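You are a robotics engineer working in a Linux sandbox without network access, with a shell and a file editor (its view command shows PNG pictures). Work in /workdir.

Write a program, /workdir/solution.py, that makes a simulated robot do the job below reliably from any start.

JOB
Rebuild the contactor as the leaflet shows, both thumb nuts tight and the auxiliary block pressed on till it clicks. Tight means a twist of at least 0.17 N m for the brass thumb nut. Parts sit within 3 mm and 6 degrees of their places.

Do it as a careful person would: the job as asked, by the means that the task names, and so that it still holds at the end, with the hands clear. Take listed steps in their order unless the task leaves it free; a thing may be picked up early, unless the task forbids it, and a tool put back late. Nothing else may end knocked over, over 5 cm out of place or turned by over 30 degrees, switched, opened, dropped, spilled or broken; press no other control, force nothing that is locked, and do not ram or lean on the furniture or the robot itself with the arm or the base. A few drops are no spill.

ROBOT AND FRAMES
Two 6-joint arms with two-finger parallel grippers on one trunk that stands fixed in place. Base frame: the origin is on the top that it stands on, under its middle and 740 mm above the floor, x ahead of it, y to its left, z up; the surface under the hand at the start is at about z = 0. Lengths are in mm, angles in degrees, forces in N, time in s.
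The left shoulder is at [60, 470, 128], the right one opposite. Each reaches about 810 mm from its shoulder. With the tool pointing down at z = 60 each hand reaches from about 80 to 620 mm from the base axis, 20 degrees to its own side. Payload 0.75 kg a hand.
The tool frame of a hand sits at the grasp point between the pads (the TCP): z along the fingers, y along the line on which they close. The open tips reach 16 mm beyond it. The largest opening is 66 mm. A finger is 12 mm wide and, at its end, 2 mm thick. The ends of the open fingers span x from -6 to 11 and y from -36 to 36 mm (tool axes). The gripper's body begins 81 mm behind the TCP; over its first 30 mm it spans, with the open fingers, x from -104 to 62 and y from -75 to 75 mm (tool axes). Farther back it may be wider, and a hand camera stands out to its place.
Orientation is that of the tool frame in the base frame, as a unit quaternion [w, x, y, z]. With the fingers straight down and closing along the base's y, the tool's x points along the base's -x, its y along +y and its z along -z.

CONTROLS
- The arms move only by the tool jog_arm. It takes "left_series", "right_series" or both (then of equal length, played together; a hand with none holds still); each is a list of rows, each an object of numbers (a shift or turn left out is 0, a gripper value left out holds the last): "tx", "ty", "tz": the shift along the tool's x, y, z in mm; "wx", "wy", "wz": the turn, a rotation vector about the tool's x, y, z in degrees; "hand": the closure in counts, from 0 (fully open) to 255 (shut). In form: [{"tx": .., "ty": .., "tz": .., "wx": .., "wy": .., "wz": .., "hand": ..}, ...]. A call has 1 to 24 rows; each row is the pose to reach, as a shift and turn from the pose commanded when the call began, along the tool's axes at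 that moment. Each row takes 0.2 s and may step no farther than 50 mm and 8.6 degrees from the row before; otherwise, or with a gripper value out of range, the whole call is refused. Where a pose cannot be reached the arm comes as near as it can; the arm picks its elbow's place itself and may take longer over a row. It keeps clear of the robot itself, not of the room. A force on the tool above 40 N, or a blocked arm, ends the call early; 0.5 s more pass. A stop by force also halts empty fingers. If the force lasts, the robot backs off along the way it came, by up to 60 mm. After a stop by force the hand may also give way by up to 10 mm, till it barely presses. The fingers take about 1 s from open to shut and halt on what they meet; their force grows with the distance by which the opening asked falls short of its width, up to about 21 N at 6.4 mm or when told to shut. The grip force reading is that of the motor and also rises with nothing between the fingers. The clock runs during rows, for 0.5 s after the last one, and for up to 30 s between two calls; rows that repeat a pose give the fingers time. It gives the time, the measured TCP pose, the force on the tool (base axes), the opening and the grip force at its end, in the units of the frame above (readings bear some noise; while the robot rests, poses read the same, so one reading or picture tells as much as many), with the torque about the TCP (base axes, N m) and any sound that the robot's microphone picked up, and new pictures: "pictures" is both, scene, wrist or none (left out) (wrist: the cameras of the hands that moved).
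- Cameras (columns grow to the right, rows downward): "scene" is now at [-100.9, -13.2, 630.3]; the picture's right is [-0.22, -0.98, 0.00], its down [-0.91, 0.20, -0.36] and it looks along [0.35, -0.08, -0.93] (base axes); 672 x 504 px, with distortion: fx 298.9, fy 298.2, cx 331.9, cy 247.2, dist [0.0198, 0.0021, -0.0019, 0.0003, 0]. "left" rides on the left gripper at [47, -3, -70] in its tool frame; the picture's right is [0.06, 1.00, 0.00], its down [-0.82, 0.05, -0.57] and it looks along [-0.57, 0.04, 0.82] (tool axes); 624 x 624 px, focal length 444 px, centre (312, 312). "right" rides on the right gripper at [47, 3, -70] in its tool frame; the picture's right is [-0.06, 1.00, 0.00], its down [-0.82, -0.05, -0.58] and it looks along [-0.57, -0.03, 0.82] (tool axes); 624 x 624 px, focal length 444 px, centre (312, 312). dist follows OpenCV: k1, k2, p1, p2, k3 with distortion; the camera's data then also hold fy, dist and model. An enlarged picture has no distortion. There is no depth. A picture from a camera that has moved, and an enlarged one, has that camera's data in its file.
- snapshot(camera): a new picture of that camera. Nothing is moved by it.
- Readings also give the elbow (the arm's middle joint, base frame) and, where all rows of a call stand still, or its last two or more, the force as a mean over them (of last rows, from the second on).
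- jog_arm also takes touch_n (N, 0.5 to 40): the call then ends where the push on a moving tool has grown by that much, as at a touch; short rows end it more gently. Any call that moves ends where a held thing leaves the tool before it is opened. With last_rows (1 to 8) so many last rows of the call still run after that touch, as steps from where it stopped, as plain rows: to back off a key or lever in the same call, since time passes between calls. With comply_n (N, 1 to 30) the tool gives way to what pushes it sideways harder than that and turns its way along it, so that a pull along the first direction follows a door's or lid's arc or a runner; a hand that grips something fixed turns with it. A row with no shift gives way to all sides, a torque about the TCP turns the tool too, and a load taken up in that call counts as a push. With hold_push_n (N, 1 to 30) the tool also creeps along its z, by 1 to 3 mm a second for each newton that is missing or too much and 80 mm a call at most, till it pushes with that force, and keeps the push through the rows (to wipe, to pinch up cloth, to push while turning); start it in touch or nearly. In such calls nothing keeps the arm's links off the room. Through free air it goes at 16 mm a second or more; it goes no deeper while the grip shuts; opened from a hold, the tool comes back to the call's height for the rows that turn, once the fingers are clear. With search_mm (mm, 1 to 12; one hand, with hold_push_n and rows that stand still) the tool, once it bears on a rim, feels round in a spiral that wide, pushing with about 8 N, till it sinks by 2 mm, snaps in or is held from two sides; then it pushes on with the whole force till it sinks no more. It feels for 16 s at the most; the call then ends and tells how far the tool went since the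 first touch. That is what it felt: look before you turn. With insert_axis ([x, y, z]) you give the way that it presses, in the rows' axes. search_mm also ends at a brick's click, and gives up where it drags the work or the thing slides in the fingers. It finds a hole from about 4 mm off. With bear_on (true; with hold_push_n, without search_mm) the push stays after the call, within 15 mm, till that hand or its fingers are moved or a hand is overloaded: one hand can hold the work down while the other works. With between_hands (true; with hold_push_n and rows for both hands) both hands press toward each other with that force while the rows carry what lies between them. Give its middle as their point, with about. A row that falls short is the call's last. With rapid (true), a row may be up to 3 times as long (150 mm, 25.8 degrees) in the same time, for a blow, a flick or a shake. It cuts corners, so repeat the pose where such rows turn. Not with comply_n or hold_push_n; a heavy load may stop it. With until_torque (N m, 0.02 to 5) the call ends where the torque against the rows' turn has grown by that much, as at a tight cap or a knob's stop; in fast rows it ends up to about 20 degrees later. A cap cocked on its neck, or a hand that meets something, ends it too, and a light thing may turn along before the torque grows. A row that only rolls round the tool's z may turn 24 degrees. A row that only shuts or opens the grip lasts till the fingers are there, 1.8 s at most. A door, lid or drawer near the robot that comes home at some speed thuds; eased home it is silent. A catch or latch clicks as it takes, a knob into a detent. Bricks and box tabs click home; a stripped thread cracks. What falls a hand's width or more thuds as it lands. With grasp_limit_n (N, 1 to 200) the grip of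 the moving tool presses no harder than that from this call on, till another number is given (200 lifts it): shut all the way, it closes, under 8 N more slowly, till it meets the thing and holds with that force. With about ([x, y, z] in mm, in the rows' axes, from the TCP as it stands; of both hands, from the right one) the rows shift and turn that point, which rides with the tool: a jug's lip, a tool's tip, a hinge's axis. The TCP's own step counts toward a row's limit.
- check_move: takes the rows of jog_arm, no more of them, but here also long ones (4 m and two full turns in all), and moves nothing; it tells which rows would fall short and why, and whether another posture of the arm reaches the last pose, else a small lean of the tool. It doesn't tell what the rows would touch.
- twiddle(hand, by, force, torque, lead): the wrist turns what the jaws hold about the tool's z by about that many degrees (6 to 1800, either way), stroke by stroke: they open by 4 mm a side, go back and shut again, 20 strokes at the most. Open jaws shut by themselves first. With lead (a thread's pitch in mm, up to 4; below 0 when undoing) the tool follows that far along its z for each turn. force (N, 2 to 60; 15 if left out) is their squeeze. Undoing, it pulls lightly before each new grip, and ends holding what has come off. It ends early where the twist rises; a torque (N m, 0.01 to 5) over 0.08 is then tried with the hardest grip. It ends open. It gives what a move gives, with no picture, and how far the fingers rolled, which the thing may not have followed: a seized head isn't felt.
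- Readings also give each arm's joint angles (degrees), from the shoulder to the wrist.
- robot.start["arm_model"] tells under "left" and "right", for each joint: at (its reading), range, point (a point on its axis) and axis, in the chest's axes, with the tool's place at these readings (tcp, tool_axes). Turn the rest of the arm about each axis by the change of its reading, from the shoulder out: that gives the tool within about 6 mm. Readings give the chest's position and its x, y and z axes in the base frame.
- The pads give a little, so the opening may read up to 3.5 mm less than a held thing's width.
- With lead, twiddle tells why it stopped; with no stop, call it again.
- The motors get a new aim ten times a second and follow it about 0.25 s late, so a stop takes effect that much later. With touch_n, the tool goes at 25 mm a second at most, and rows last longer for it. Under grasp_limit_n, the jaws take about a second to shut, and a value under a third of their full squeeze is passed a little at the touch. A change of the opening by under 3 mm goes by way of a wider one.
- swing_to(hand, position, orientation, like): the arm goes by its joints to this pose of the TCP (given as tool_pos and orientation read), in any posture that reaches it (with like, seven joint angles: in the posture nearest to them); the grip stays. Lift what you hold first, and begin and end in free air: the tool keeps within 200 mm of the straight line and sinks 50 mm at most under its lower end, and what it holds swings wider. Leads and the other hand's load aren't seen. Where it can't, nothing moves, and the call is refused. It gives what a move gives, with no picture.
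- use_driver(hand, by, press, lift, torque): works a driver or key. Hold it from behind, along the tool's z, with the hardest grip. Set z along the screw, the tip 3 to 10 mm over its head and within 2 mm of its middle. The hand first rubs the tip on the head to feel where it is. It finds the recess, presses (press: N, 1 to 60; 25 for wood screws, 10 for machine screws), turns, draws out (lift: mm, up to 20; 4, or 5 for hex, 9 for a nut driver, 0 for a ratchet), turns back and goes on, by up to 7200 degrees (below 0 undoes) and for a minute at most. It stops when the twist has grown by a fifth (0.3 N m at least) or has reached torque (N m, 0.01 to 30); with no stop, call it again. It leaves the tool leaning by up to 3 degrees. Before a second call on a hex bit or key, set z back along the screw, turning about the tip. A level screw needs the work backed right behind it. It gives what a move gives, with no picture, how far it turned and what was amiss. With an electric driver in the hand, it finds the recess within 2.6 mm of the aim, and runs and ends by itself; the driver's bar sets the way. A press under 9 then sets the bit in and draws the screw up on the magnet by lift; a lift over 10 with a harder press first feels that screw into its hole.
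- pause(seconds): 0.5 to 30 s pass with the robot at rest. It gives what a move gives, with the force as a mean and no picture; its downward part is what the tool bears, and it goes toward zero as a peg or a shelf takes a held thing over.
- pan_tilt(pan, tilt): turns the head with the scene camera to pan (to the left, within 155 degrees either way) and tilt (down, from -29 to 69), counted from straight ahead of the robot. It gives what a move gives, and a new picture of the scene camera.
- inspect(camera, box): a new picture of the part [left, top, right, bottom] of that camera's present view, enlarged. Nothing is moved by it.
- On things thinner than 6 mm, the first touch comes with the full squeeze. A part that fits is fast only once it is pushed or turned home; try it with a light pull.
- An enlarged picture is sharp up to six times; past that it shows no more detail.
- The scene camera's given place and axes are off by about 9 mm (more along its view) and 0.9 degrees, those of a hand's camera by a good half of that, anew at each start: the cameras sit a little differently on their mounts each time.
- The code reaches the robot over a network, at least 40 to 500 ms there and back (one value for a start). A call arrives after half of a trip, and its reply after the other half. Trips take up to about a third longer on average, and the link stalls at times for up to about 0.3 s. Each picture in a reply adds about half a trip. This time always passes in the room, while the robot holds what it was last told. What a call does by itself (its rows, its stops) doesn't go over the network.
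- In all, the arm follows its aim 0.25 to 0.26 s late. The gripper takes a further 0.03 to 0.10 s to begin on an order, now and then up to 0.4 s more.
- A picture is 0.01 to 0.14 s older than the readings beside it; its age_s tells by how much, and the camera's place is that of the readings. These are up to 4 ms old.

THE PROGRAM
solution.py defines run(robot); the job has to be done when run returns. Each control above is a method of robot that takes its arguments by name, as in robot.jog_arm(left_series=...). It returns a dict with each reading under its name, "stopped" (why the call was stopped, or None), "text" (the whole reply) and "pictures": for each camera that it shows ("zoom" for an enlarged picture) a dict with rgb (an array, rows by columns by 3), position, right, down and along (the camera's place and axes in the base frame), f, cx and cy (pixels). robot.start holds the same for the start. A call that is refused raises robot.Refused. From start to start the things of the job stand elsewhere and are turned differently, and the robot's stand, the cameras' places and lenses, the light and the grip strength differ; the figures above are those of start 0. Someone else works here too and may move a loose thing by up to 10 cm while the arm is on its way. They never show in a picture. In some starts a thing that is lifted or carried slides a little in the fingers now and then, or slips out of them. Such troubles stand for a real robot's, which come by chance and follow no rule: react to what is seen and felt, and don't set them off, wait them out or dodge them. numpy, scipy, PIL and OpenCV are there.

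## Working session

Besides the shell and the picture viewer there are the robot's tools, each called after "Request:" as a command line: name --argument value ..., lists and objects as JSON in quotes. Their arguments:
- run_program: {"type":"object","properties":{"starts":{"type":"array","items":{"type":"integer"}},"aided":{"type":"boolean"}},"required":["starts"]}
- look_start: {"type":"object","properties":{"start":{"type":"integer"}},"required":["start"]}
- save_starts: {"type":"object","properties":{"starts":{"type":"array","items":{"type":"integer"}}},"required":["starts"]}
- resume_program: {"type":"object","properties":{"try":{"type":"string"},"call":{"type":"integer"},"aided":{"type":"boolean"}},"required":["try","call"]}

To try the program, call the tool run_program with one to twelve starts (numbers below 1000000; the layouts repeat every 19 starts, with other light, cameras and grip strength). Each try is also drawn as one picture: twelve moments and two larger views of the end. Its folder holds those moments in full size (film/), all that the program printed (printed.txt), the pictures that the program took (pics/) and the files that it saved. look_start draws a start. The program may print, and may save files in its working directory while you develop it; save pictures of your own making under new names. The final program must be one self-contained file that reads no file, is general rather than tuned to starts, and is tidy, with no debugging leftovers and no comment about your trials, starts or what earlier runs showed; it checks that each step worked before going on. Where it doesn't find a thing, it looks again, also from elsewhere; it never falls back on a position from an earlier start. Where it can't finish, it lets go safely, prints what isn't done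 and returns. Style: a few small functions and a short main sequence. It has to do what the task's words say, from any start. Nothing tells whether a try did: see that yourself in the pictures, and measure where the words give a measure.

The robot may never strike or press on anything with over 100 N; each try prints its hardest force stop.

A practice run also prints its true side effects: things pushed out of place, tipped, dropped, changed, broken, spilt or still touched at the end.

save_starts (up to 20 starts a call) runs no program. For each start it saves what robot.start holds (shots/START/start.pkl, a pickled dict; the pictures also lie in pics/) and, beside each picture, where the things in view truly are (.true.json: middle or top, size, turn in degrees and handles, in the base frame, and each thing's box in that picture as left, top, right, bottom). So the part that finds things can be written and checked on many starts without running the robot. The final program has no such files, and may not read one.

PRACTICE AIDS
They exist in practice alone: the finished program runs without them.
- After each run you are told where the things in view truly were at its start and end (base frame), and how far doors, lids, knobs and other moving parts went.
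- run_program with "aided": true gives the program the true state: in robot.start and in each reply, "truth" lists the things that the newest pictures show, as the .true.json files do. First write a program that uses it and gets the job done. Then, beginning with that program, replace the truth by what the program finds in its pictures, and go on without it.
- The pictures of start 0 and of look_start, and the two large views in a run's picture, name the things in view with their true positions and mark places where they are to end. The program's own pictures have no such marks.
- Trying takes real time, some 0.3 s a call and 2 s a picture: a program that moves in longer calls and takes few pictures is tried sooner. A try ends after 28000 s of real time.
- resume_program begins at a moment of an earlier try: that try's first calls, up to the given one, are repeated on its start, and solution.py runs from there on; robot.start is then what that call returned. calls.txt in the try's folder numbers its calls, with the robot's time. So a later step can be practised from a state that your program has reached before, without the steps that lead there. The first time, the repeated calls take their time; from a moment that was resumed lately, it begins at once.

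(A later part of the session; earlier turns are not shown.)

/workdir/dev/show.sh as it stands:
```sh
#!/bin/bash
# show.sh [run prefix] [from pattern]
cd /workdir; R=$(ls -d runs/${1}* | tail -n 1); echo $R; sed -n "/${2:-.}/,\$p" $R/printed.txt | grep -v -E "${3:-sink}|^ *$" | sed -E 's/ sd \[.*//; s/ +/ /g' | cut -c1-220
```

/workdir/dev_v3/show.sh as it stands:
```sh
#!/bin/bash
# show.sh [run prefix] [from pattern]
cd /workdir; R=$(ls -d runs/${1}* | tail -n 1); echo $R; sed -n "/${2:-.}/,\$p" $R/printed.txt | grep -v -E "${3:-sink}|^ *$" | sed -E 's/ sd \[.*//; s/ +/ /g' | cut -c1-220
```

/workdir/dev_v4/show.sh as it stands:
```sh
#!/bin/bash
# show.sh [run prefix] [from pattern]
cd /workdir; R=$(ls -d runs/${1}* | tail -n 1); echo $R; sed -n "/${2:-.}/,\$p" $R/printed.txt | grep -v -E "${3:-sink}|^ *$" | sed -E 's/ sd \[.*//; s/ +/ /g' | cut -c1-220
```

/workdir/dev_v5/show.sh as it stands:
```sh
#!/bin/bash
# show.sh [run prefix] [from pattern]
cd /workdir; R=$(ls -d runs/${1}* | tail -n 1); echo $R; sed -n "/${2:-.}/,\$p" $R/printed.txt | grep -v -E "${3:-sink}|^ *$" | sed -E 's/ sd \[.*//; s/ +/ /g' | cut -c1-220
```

```bash
cd /workdir && sed -i 's|R=$(ls -d runs/${1}\* . tail -n 1)|R=runs/$1|' dev/show.sh && cat dev/show.sh | tail -n 1 | cut -c1-80; dev/show.sh 032_start1 "." "xxxx" | grep -E "runs/|=====|Mishap|mishap|A nut|AFTER|LOOS|LONG|UNTIL|TWID|REFUS|STOPPED (twid|jog_arm stopped in row [0-9]+ \(.*\): (the force|a force))|rebuilt|Given|parked|search base" | cut -c1-150 | head -n 70
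```

```text
cd /workdir; R=runs/$1; echo $R; sed -n "/${2:-.}/,\$p" $R/printed.txt | grep -v
runs/032_start1
 11 search base [(0.86, array([141.29, 0.43, 0.06, 109.8 ]))]
 26 ===== core 0 71
 100 ===== coil 0 77
 163 ===== armature 0 85
Mishap: the armature is not between the fingers.
 182 mishap TRUE armature 141 215 foot 10 tilt 0 yaw -96
 194 search base 0.79 [-0.57 0.44 0.49 0. 0. 0.06]
 261 ===== deck 0 137
 321 ===== bridge -22 143
Mishap: the bridge is not where it was.
 326 mishap TRUE bridge 36 221 foot 10 tilt 0 yaw -82 | bridge 68 307 foot 10 tilt 0 yaw -104 | bridge 140 305 foot 10 tilt 0 yaw -83
 337 search base 0.76 [-0.34 0.28 0.05 0. 0. 0.04]
 383 ===== bridge 0 190
Mishap: the bridge left the fingers.
 407 mishap TRUE bridge 149 -23 foot 86 tilt 0 yaw -71 | bridge 73 302 foot 10 tilt 0 yaw -105 | bridge 140 305 foot 10 tilt 0 yaw -83
 419 search base 0.75 [-0.24 0.57 0.56 0. 0. 0.02]
 484 ===== bridge 22 228
 540 ===== hood 0 234
 592 ===== nut -46 240
A nut is down, with a twist of 0.23 N m.
 704 AFTER (-76, -70, [143, 0])
 707 LOOSENED (-61, -70, [143, 1]) 0.15
 781 AFTER CAL (-90, -71, [147, 11])
 805 LONG (-91, -70, [156, 20]) 0.06
Mishap: the contactor is not where it was.
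 808 mishap TRUE nut 173 -12 foot 102 tilt 0 yaw -159 | nut 56 -307 foot 10 tilt 0 yaw -109
 819 search base 0.74 [ 16.3 -14.03 0.67 0. 0. 3.02]
A nut is down, with a twist of 0.24 N m.
 852 AFTER (-93, -69, [157, 35])
 865 LONG (-93, -67, [166, 45]) 0.06
Mishap: the contactor is not where it was.
 868 mishap TRUE nut 184 14 foot 102 tilt 0 yaw -159 | nut 56 -307 foot 10 tilt 0 yaw -109
 879 search base 0.74 [ 16.18 -14.64 0.75 0. 0. 3.51]
A nut is down, with a twist of 0.15 N m.
A nut is down, with a twist of 0.14 N m.
A nut is down, with a twist of 0.15 N m.
A nut is down, with a twist of 0.17 N m.
 974 AFTER (-96, -66, [165, 57])
 982 LONG (-97, -90, [189, 59]) -0.18
Mishap: the contactor is not where it was.
 985 mishap TRUE nut 189 13 foot 102 tilt 0 yaw 173 | nut 56 -307 foot 10 tilt 0 yaw -109
 997 search base 0.74 [ -8.07 -22.74 0.91 0. 0. -23.8 ]
A nut is down, with a twist of 0.16 N m.
A nut is down, with a twist of 0.17 N m.
1045 AFTER (-98, -91, [189, 61])
1069 LONG (-98, -89, [193, 57]) 0.03
1083 UNTIL 0.2 (-98, -89, [193, 78]) -0.05 59.11
Mishap: the contactor is not where it was.
1086 mishap TRUE nut 190 48 foot 102 tilt 0 yaw 171 | nut 56 -307 foot 10 tilt 0 yaw -109
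1098 search base 0.73 [24.93 3.54 1.46 0. 0. -3.42]
A nut is down, with a twist of 0.21 N m.
1129 AFTER (-99, -91, [190, 94])
1135 LONG (-99, -94, [186, 97]) -0.21
1148 UNTIL 0.2 (-99, -94, [186, 94]) 0.15 24.31
1164 UNTIL 0.27 (-99, -94, [185, 94]) -0.19 59.63
1168 STOPPED twiddle the force on the tool changed by as much as was asked; the commanded pose is now the measured one
1169 TWIDDLED (-99, -91, [191, 88]) -0.01 66.0
1173 ===== nut 46 368
1201 STOPPED jog_arm stopped in row 12 (right hand): the force on the tool passed its limit at 46 N (the readings are from after the stop) (hand on th
Mishap: the right arm met something.
1202 mishap TRUE nut 189 42 foot 102 tilt 0 yaw 170 | nut 214 94 foot 122 tilt 0 yaw 103
1224 search base 0.73 [-5.62 -4.51 1.17 0. 0. 2.1 ]
Mishap: the nut has slid in the fingers.
1369 mishap TRUE nut 189 42 foot 102 tilt 0 yaw 170 | nut 192 133 foot 126 tilt 2 yaw 122
1391 search base 0.73 [-0. 0.19 1.04 0. 0. -0.01]
Mishap: the nut would not go in.
1594 mishap TRUE nut 189 42 foot 102 tilt 0 yaw 170 | nut 192 134 foot 122 tilt 0 yaw 67
1616 search base 0.73 [-0.13 0.54 1.19 0. 0. 0.17]
Mishap: the nut is not where it was.
```

View /workdir/runs/032_start1/film.png

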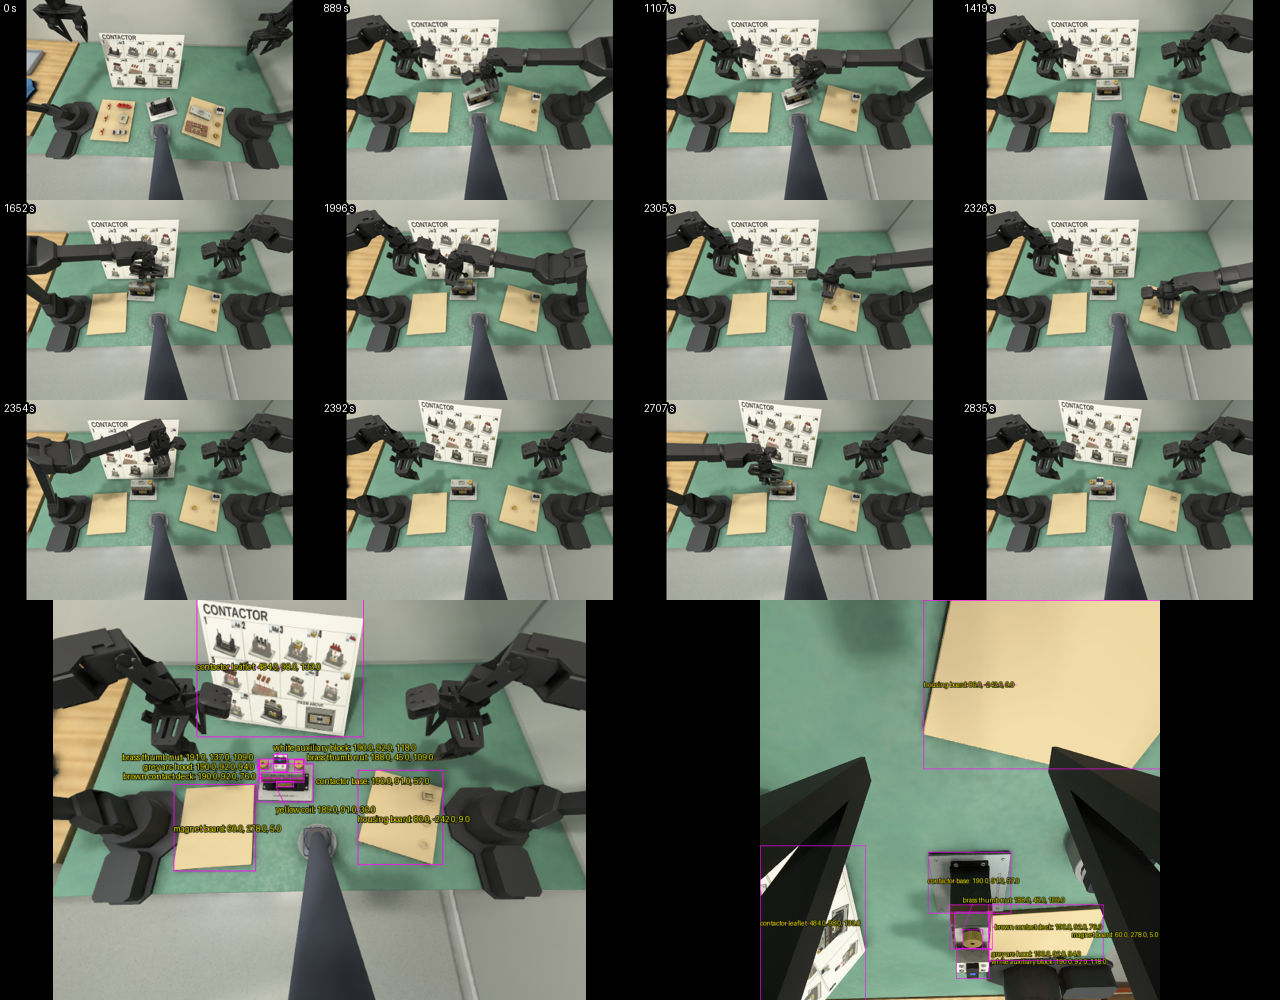

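```bash
cd /workdir; ls; wc -l dev/*.py; cat build.sh; cat dev/p0_head.py dev/p4_arm.py
```

```text
__pycache__
build.sh
dev
dev_v1
dev_v2
dev_v3
dev_v4
dev_v5
mont.py
pics
runs
shots
solution.py
start0
    75 dev/ba.py
    84 dev/ex.py
    67 dev/hooks.py
    39 dev/kinfit.py
     8 dev/ld.py
    10 dev/lg.py
     9 dev/main_dev.py
    33 dev/main_exp.py
     7 dev/main_tiles.py
    48 dev/main_twist.py
    25 dev/main_x1.py
    41 dev/main_x2.py
    55 dev/main_x3.py
    24 dev/main_x4.py
    60 dev/models0.py
    74 dev/p0_head.py
    88 dev/p1_solid.py
    83 dev/p2_parts.py
   229 dev/p3_vision.py
   261 dev/p4_arm.py
    69 dev/p5_scene.py
   546 dev/p6_job.py
    19 dev/p7_run.py
    20 dev/t_ex.py
    26 dev/t_held.py
    16 dev/t_seat.py
    25 dev/test_survey.py
    36 dev/tools.py
    16 dev/top.py
  2093 total
#!/bin/bash
# usage: build.sh [main file] [python lines...]
cd /workdir; M=${1:-dev/main_dev.py}; shift
( cat dev/p[0-9]_*.py dev/hooks.py; echo "RESUME=None; UPTO=99"; for l in "$@"; do echo "$l"; done; cat $M ) > solution.py
python3 -m py_compile solution.py
import cv2
import numpy as np
from numpy.linalg import inv
from scipy.spatial.transform import Rotation

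# ---------------------------------------------------------------- poses (4 x 4, mm and degrees)


def pose(shift=(0, 0, 0), turn=(0, 0, 0)):
    T = np.eye(4)
    T[:3, :3] = Rotation.from_rotvec(np.asarray(turn, float), degrees=True).as_matrix()
    T[:3, 3] = shift
    return T


def six(T):
    """The shift and the rotation vector of a pose."""
    return np.r_[T[:3, 3], Rotation.from_matrix(T[:3, :3]).as_rotvec(degrees=True)]


def carry(T, points):
    return np.asarray(points, float) @ T[:3, :3].T + T[:3, 3]


def adjoint(T):
    """Takes a small shift and turn from a frame at T over to the frame that T is given in."""
    R, out = T[:3, :3], np.zeros((6, 6))
    out[:3, :3] = out[3:, 3:] = R
    out[:3, 3:] = np.radians(np.cross(T[:3, 3], R.T).T)
    return out


def shifted(T, shift):
    return pose(shift) @ T


def raised(T, height):
    return shifted(T, (0, 0, height))


def norm(v):
    return np.linalg.norm(v, axis=-1)


def apart(a, b):
    """The level distance between two poses."""
    return norm(a[:2, 3] - b[:2, 3])


def unit(v):
    return v / (norm(v)[..., None] + 1e-9)


def yaw_of(T):
    return np.degrees(np.arctan2(T[1, 0], T[0, 0]))


def yaw_to(start, end):
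    return np.degrees(np.arctan2(end[1] - start[1], end[0] - start[0]))


def tilt_of(T):
    return np.degrees(np.arccos(np.clip(T[2, 2], -1, 1)))


def wrap(angle, period=360):
    return (angle + period / 2) % period - period / 2


def level(T):
    return pose(T[:3, 3], (0, 0, yaw_of(T)))


DOWN = pose(turn=(180, 0, 0))

# ---------------------------------------------------------------- an arm and its camera

FULL_OPENING, FINGER_TIP = 66, 16
CLEAR = 128  # a height above the contactor's studs
EASY_REACH, LONGEST_REACH = 555, 597  # from the shoulder to the wrist
DRAG = np.array([0.28, 0.6, 0.3, 0.12, 0.1, 0.25])  # how far each joint trails its command, in degrees
FLEX = [1.2, 1.2, 1.2, 0.3, 0.3, 0.3]  # the part of the tool's error that changes with the posture
HAND_BODY = [(-104, 0, -81), (-60, 0, -81), (62, 0, -70), (0, -75, -81), (0, 75, -81)]  # its outermost points
ROW_KEYS = ("tx", "ty", "tz", "wx", "wy", "wz")


class Trouble(Exception):
    pass


def closure(opening):
    return float(np.clip(255 * (1 - opening / FULL_OPENING), 0, 255))


class Arm:
    """One arm. Its poses are true ones: the readings, set right by what its camera has seen."""

    def __init__(self, robot, side):
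        self.robot, self.side, self.sign = robot, side, 1 if side == "left" else -1
        model = robot.start["arm_model"][side]
        self.joints = [k for k, (low, high) in enumerate(model["range"]) if high > low]
        self.zero = np.array(model["at"])[self.joints]
        self.axes = unit(np.array(model["axis"]))[self.joints]
        self.points = np.array(model["point"])[self.joints] + robot.start["chest position"]
        self.tool = pose(np.add(model["tcp"], robot.start["chest position"]))
        self.tool[:3, :3] = Rotation.from_matrix(np.transpose(model["tool_axes"])).as_matrix()
        self.errors = np.zeros(15)  # of the six joints' readings, of the shoulder's place, and the flex
        self.doubt = spread([1, 0.8, 0.8, 3, 3, 4, 3, 3, 2] + FLEX)
        self.slack = np.zeros(6)  # how far the commanded joint angles lie from the measured ones
        self.shut, self.held, self.load = False, None, None  # the part in the fingers and its pose on the tool
        self.home = pose((190, 260 * self.sign, 200), (0, 0, 90 * self.sign)) @ DOWN  # it hides nothing from the head
        self.read(robot.start)
        self.looked_from, self.roll_sign = self.q, np.sign(self.chain(self.q)[1][5, 5])
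        self.mount = self.find_mount(View(robot.start["pictures"][side]))

    def chain(self, q):
        """The tool's pose at these joint angles, and its motion along its own axes for a degree of each."""
        T, motions = np.eye(4), []
        turns = Rotation.from_rotvec(self.axes * (q - self.zero)[:, None], degrees=True).as_matrix()
        for axis, point, R in zip(self.axes, self.points, turns):
            motions.append((T[:3, :3] @ axis, carry(T, point)))
            T = T @ np.block([[R, (point - R @ point)[:, None]], [np.zeros(3), 1]])
        T = T @ self.tool
        axes, points = np.transpose(motions, (1, 0, 2))
        return T, np.hstack([np.radians(np.cross(axes, T[:3, 3] - points)) @ T[:3, :3], axes @ T[:3, :3]]).T

    def solve(self, T, q):
        for _ in range(30):
            now, jac = self.chain(q)
            step = np.linalg.solve(jac, six(inv(now) @ T))
            q = q + step / max(1, abs(step).max() / 20)
            if abs(step).max() < 1e-3:
                break
        return q

    def pose_at(self, q):
        joints, place, *flex = np.split(self.errors, (6, 9, 12))
        return shifted(self.chain(q + joints)[0], place) @ pose(*flex)

    def angles_for(self, T, q):
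        joints, place, *flex = np.split(self.errors, (6, 9, 12))
        return self.solve(shifted(T @ inv(pose(*flex)), -place), q + joints) - joints

    @property
    def pose(self):
        return self.pose_at(self.q)

    def read(self, reply):
        w, x, y, z = reply[self.side + "_orientation"]
        told = pose(reply[self.side + "_tool_pos"], Rotation.from_quat([x, y, z, w]).as_rotvec(degrees=True))
        self.q = self.solve(told, np.array(reply[self.side + "_joint angles"])[self.joints])
        self.opening, self.force = reply[self.side + "_width"], np.array(reply[self.side + "_contact_force"])
        self.twist = told[:3, 2] @ reply[self.side + "_moment"]
        return reply

    def find_mount(self, view):
        """The camera's true pose on the tool, from where it sees the fingers."""
        told = inv(view.told) @ self.pose
        starts = [shifted(told, (0, 0, z)) for z in (-8, -4, 0, 4, 8)]
        fingers = [(finger_shape(self.opening, "finger"), np.eye(4))]
        return inv(locate(view, fingers, told, [4, 4, 4, 0.5, 0.5, 0.5], starts=starts)[0])

    def jog(self, rows, **options):
        try:
            reply = self.read(self.robot.jog_arm(**{self.side + "_series": rows}, **options))
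        except self.robot.Refused as refusal:
            raise Trouble(f"a move was refused ({refusal})") from None
        reply["stopped"] = reply["stopped"] or "out of reach" in reply["text"]
        self.shut = rows[0].get("hand", 255 * self.shut) == 255
        if reply["stopped"]:
            self.slack = np.zeros(6)
        if self.held:
            part = self.held
            part.pose = self.pose @ self.load
            part.clicked |= "click" in reply["text"] or "snap" in reply["text"]
            if self.opening < self.held_width - 3:
                self.held, self.slack = None, np.zeros(6)
                raise Trouble(f"the {part.kind} left the fingers")
        return reply

    def rows_for(self, path):
        start = self.chain(self.q + self.slack)[0]
        return [dict(zip(ROW_KEYS, six(inv(start) @ self.chain(q)[0]).tolist())) for q in path]

    def follow(self, path, slack):
        """Runs through joint angles, with the commands leading them by slack. False if it was stopped."""
        if self.jog(self.rows_for([q + slack for q in path]))["stopped"]:
            return False
        self.slack = path[-1] + slack - self.q
        return True

    def outward(self, T):
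        return unit((T[:3, 3] - self.points[0]) * (1, 1, 0))

    def off_foot(self, T, margin=8):
        """The pose itself or, if the hand may not come so near to the arm's own foot, the next one farther out."""
        for gap in range(0, 40, 2) if norm(T[:2, 3] - self.points[0, :2]) < 200 else ():
            trial = shifted(T, (gap - margin) * self.outward(T))
            rows = self.rows_for([self.angles_for(raised(trial, z), self.nearest_roll(T)) for z in (30, 15, 0)])
            if "body" not in self.robot.check_move(**{self.side + "_series": rows})["text"]:
                return shifted(T, gap * self.outward(T))
        return T

    def to_wrist(self, T):
        """From the shoulder to the wrist, with the tool at this pose."""
        return carry(T @ inv(self.tool), self.points[4]) - self.points[1]

    def move(self, goal, speed=150):
        """Goes straight to a pose through free air, at about this many mm a second."""
        stretch = norm(self.to_wrist(goal))
        if not 100 < stretch < LONGEST_REACH + 30:
            raise Trouble(f"the {self.side} arm can't reach so far")
        goal = shifted(goal, 1.1 * min(LONGEST_REACH - stretch, 0) * self.outward(goal))
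        start, first, last = self.pose, self.q, self.angles_for(goal, self.nearest_roll(goal))
        count = int(np.ceil(1.4 * max(norm(goal[:3, 3] - start[:3, 3]) / (0.2 * speed), abs(last - first).max() / 6.5,
                                      norm(six(inv(start) @ goal)[3:]) / 6.5, 0.5)))
        path = []
        for t in np.arange(1, count + 1) / count:
            t -= 0.05 * np.sin(2 * np.pi * t)
            q = first + t * (last - first)
            T = self.pose_at(q)
            T[:3, 3] = start[:3, 3] + t * (goal[:3, 3] - start[:3, 3])
            path.append(self.angles_for(T, q))
        for k in range(0, count, 24):
            part, before = path[k:k + 24], self.q
            ending = part[-1] - (part[-4] if len(part) > 6 else before)
            slack = np.where(abs(ending) > 0.3, np.sign(ending) * DRAG, np.clip(self.slack, -2 * DRAG, 2 * DRAG))
            if not self.follow(part, slack):
                raise Trouble(f"the {self.side} arm met something")
            self.slack = np.where(abs(self.q - before) > 2, slack, self.slack)

    def is_home(self):
        return norm(self.pose[:3, 3] - self.home[:3, 3]) < 25

    def go_home(self):
        if not self.is_home():
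            self.rise(CLEAR + 25)
            self.move(self.home)

    def rise(self, height, speed=100):
        """Goes straight up till the TCP is at this height."""
        if height > self.pose[2, 3] + 2:
            self.move(raised(self.pose, height - self.pose[2, 3]), speed)

    def draw_up(self, height):
        """Lifts the tool slowly and straight, as out of a socket."""
        path = [self.angles_for(raised(self.pose, z), self.q) for z in np.arange(1, height + 0.5)]
        lifting = (abs(path[-1] - self.q) > 0.01 * height) * (0, 1, 1, 0, 1, 0)
        if not self.follow(path, np.where(lifting, np.sign(path[-1] - self.q) * DRAG, self.slack)):
            raise Trouble(f"the {self.side} hand is caught")

    def sink(self, goal, push=5, within=99.0, play=0.0, patience=1):
        """Lowers the tool to a pose in small steps and steers at each, except for the first mm of play.
        It waits where it is farther aside than a funnel that ends within so many mm of the pose.
        False if something holds it up against a push of so many N for as many steps as it has patience."""
        down = np.sign(self.angles_for(raised(self.pose, -1), self.q) - self.q) * (0, 1, 1, 0, 0, 0)
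        slack = np.where(down * self.slack < abs(down) * DRAG, down * DRAG, self.slack)
        lag, stalls, waits, height = -3, 0, 0, None
        while True:
            *aside, above = self.pose[:3, 3] - goal[:3, 3]
            touching, wait = self.force[2] > push, norm(aside) > within + 0.2 * max(above, 0) and waits < 10
            if above < 0.6 and not wait:
                return True
            stalls += height is not None and (touching or lag > 10)
            if stalls >= patience:
                return False
            step = 0 if wait or touching else np.clip(above / 3.5, 1.5, 8)
            height = height if wait and height is not None else max(above, 0)
            target = shifted(goal, (*np.multiply(aside, min(1, play / norm(aside))), height))
            aim = self.angles_for(target, self.q)
            lower = self.angles_for(raised(target, -step), aim) - aim
            if not self.follow([self.q + (0 if touching else 0.6) * (aim - self.q) + lower], slack):
                return False
            sunk = above - (self.pose[2, 3] - goal[2, 3])
            lag = 0 if sunk > max(0.7 * step, 1) else lag + step - sunk
            slack, waits, height = self.slack, waits + wait, height if wait else max(above - sunk, 0)
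            note("  sink", inv(goal) @ self.pose, lag, self.force, wait)

    def relax(self):
        self.follow([self.q], np.zeros(6))

    def nearest_roll(self, goal):
        """The present joint angles, with the arm and the wrist turned toward a pose."""
        q, shoulder = self.q.copy(), self.points[0]
        for joint, angle in ((0, lambda T: yaw_to(shoulder, T[:3, 3])), (5, yaw_of)):
            now, jac = self.chain(q)
            q[joint] = wrap(q[joint] + wrap(angle(goal) - angle(now)) * np.sign(now[2, :3] @ jac[3:, joint]))
        return q

    def settle(self, goal, within=2.0):
        """Goes to a pose and corrects till the tool rests within so many mm of it."""
        for _ in range(5):
            self.move(goal, 120)
            miss = self.pose[:3, 3] - goal[:3, 3]
            if norm(miss[:2]) < within and abs(miss[2]) < 3:
                break

    def roll(self, angle, step, opening, **options):
        """Sets the fingers, then turns the wrist alone by so many degrees a row. Gives the angle turned."""
        count, start, aim = int(abs(angle) / step) + 1, self.q[5], self.q + self.slack
        rows = [dict(wz=angle * min(k / count, 1), hand=closure(opening)) for k in range(count + 2)]
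        if not self.jog(rows, **options)["stopped"]:
            self.slack = aim + (0, 0, 0, 0, 0, angle * self.roll_sign) - self.q
        return (self.q[5] - start) * self.roll_sign

    def grip(self, opening):
        self.held = None
        self.jog([dict(hand=closure(opening))] * 2)

    def look(self):
        """A picture, with the camera's pose (eye), the doubt about that, and what the hand itself hides."""
        view = View(self.jog([dict(tx=0)], pictures="wrist")["pictures"][self.side])
        kept = np.r_[np.ones(9), np.full(6, np.exp(-(2 + norm(self.q - self.looked_from)) / 60))]
        self.errors, self.looked_from = self.errors * kept, self.q
        self.doubt = self.doubt * np.outer(kept, kept) + spread([0] * 9 + FLEX) * (1 - kept ** 2)
        view.hidden = [(finger_shape(self.opening - 1), inv(self.mount))]
        self.stamp(view)
        return view

    def stamp(self, view):
        jac = self.sensitivity()
        view.eye, view.doubt = self.pose @ self.mount, jac @ self.doubt @ jac.T

    def sensitivity(self):
        """How the camera moves, along its own axes, with each of the errors."""
        T, jac = self.chain(self.q + self.errors[:6])
        return adjoint(inv(self.mount)) @ np.hstack([jac, np.vstack([T[:3, :3].T, np.zeros((3, 3))]), np.eye(6)])

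    def learn(self, view, eye, doubt):
        """Takes in the camera's pose as a picture showed it, and the doubt that is left about it."""
        gain = self.doubt @ self.sensitivity().T @ inv(view.doubt)
        for _ in range(4):
            self.errors += gain @ six(inv(self.pose @ self.mount) @ eye)
        self.doubt -= gain @ (view.doubt - doubt) @ gain.T
        self.stamp(view)
```

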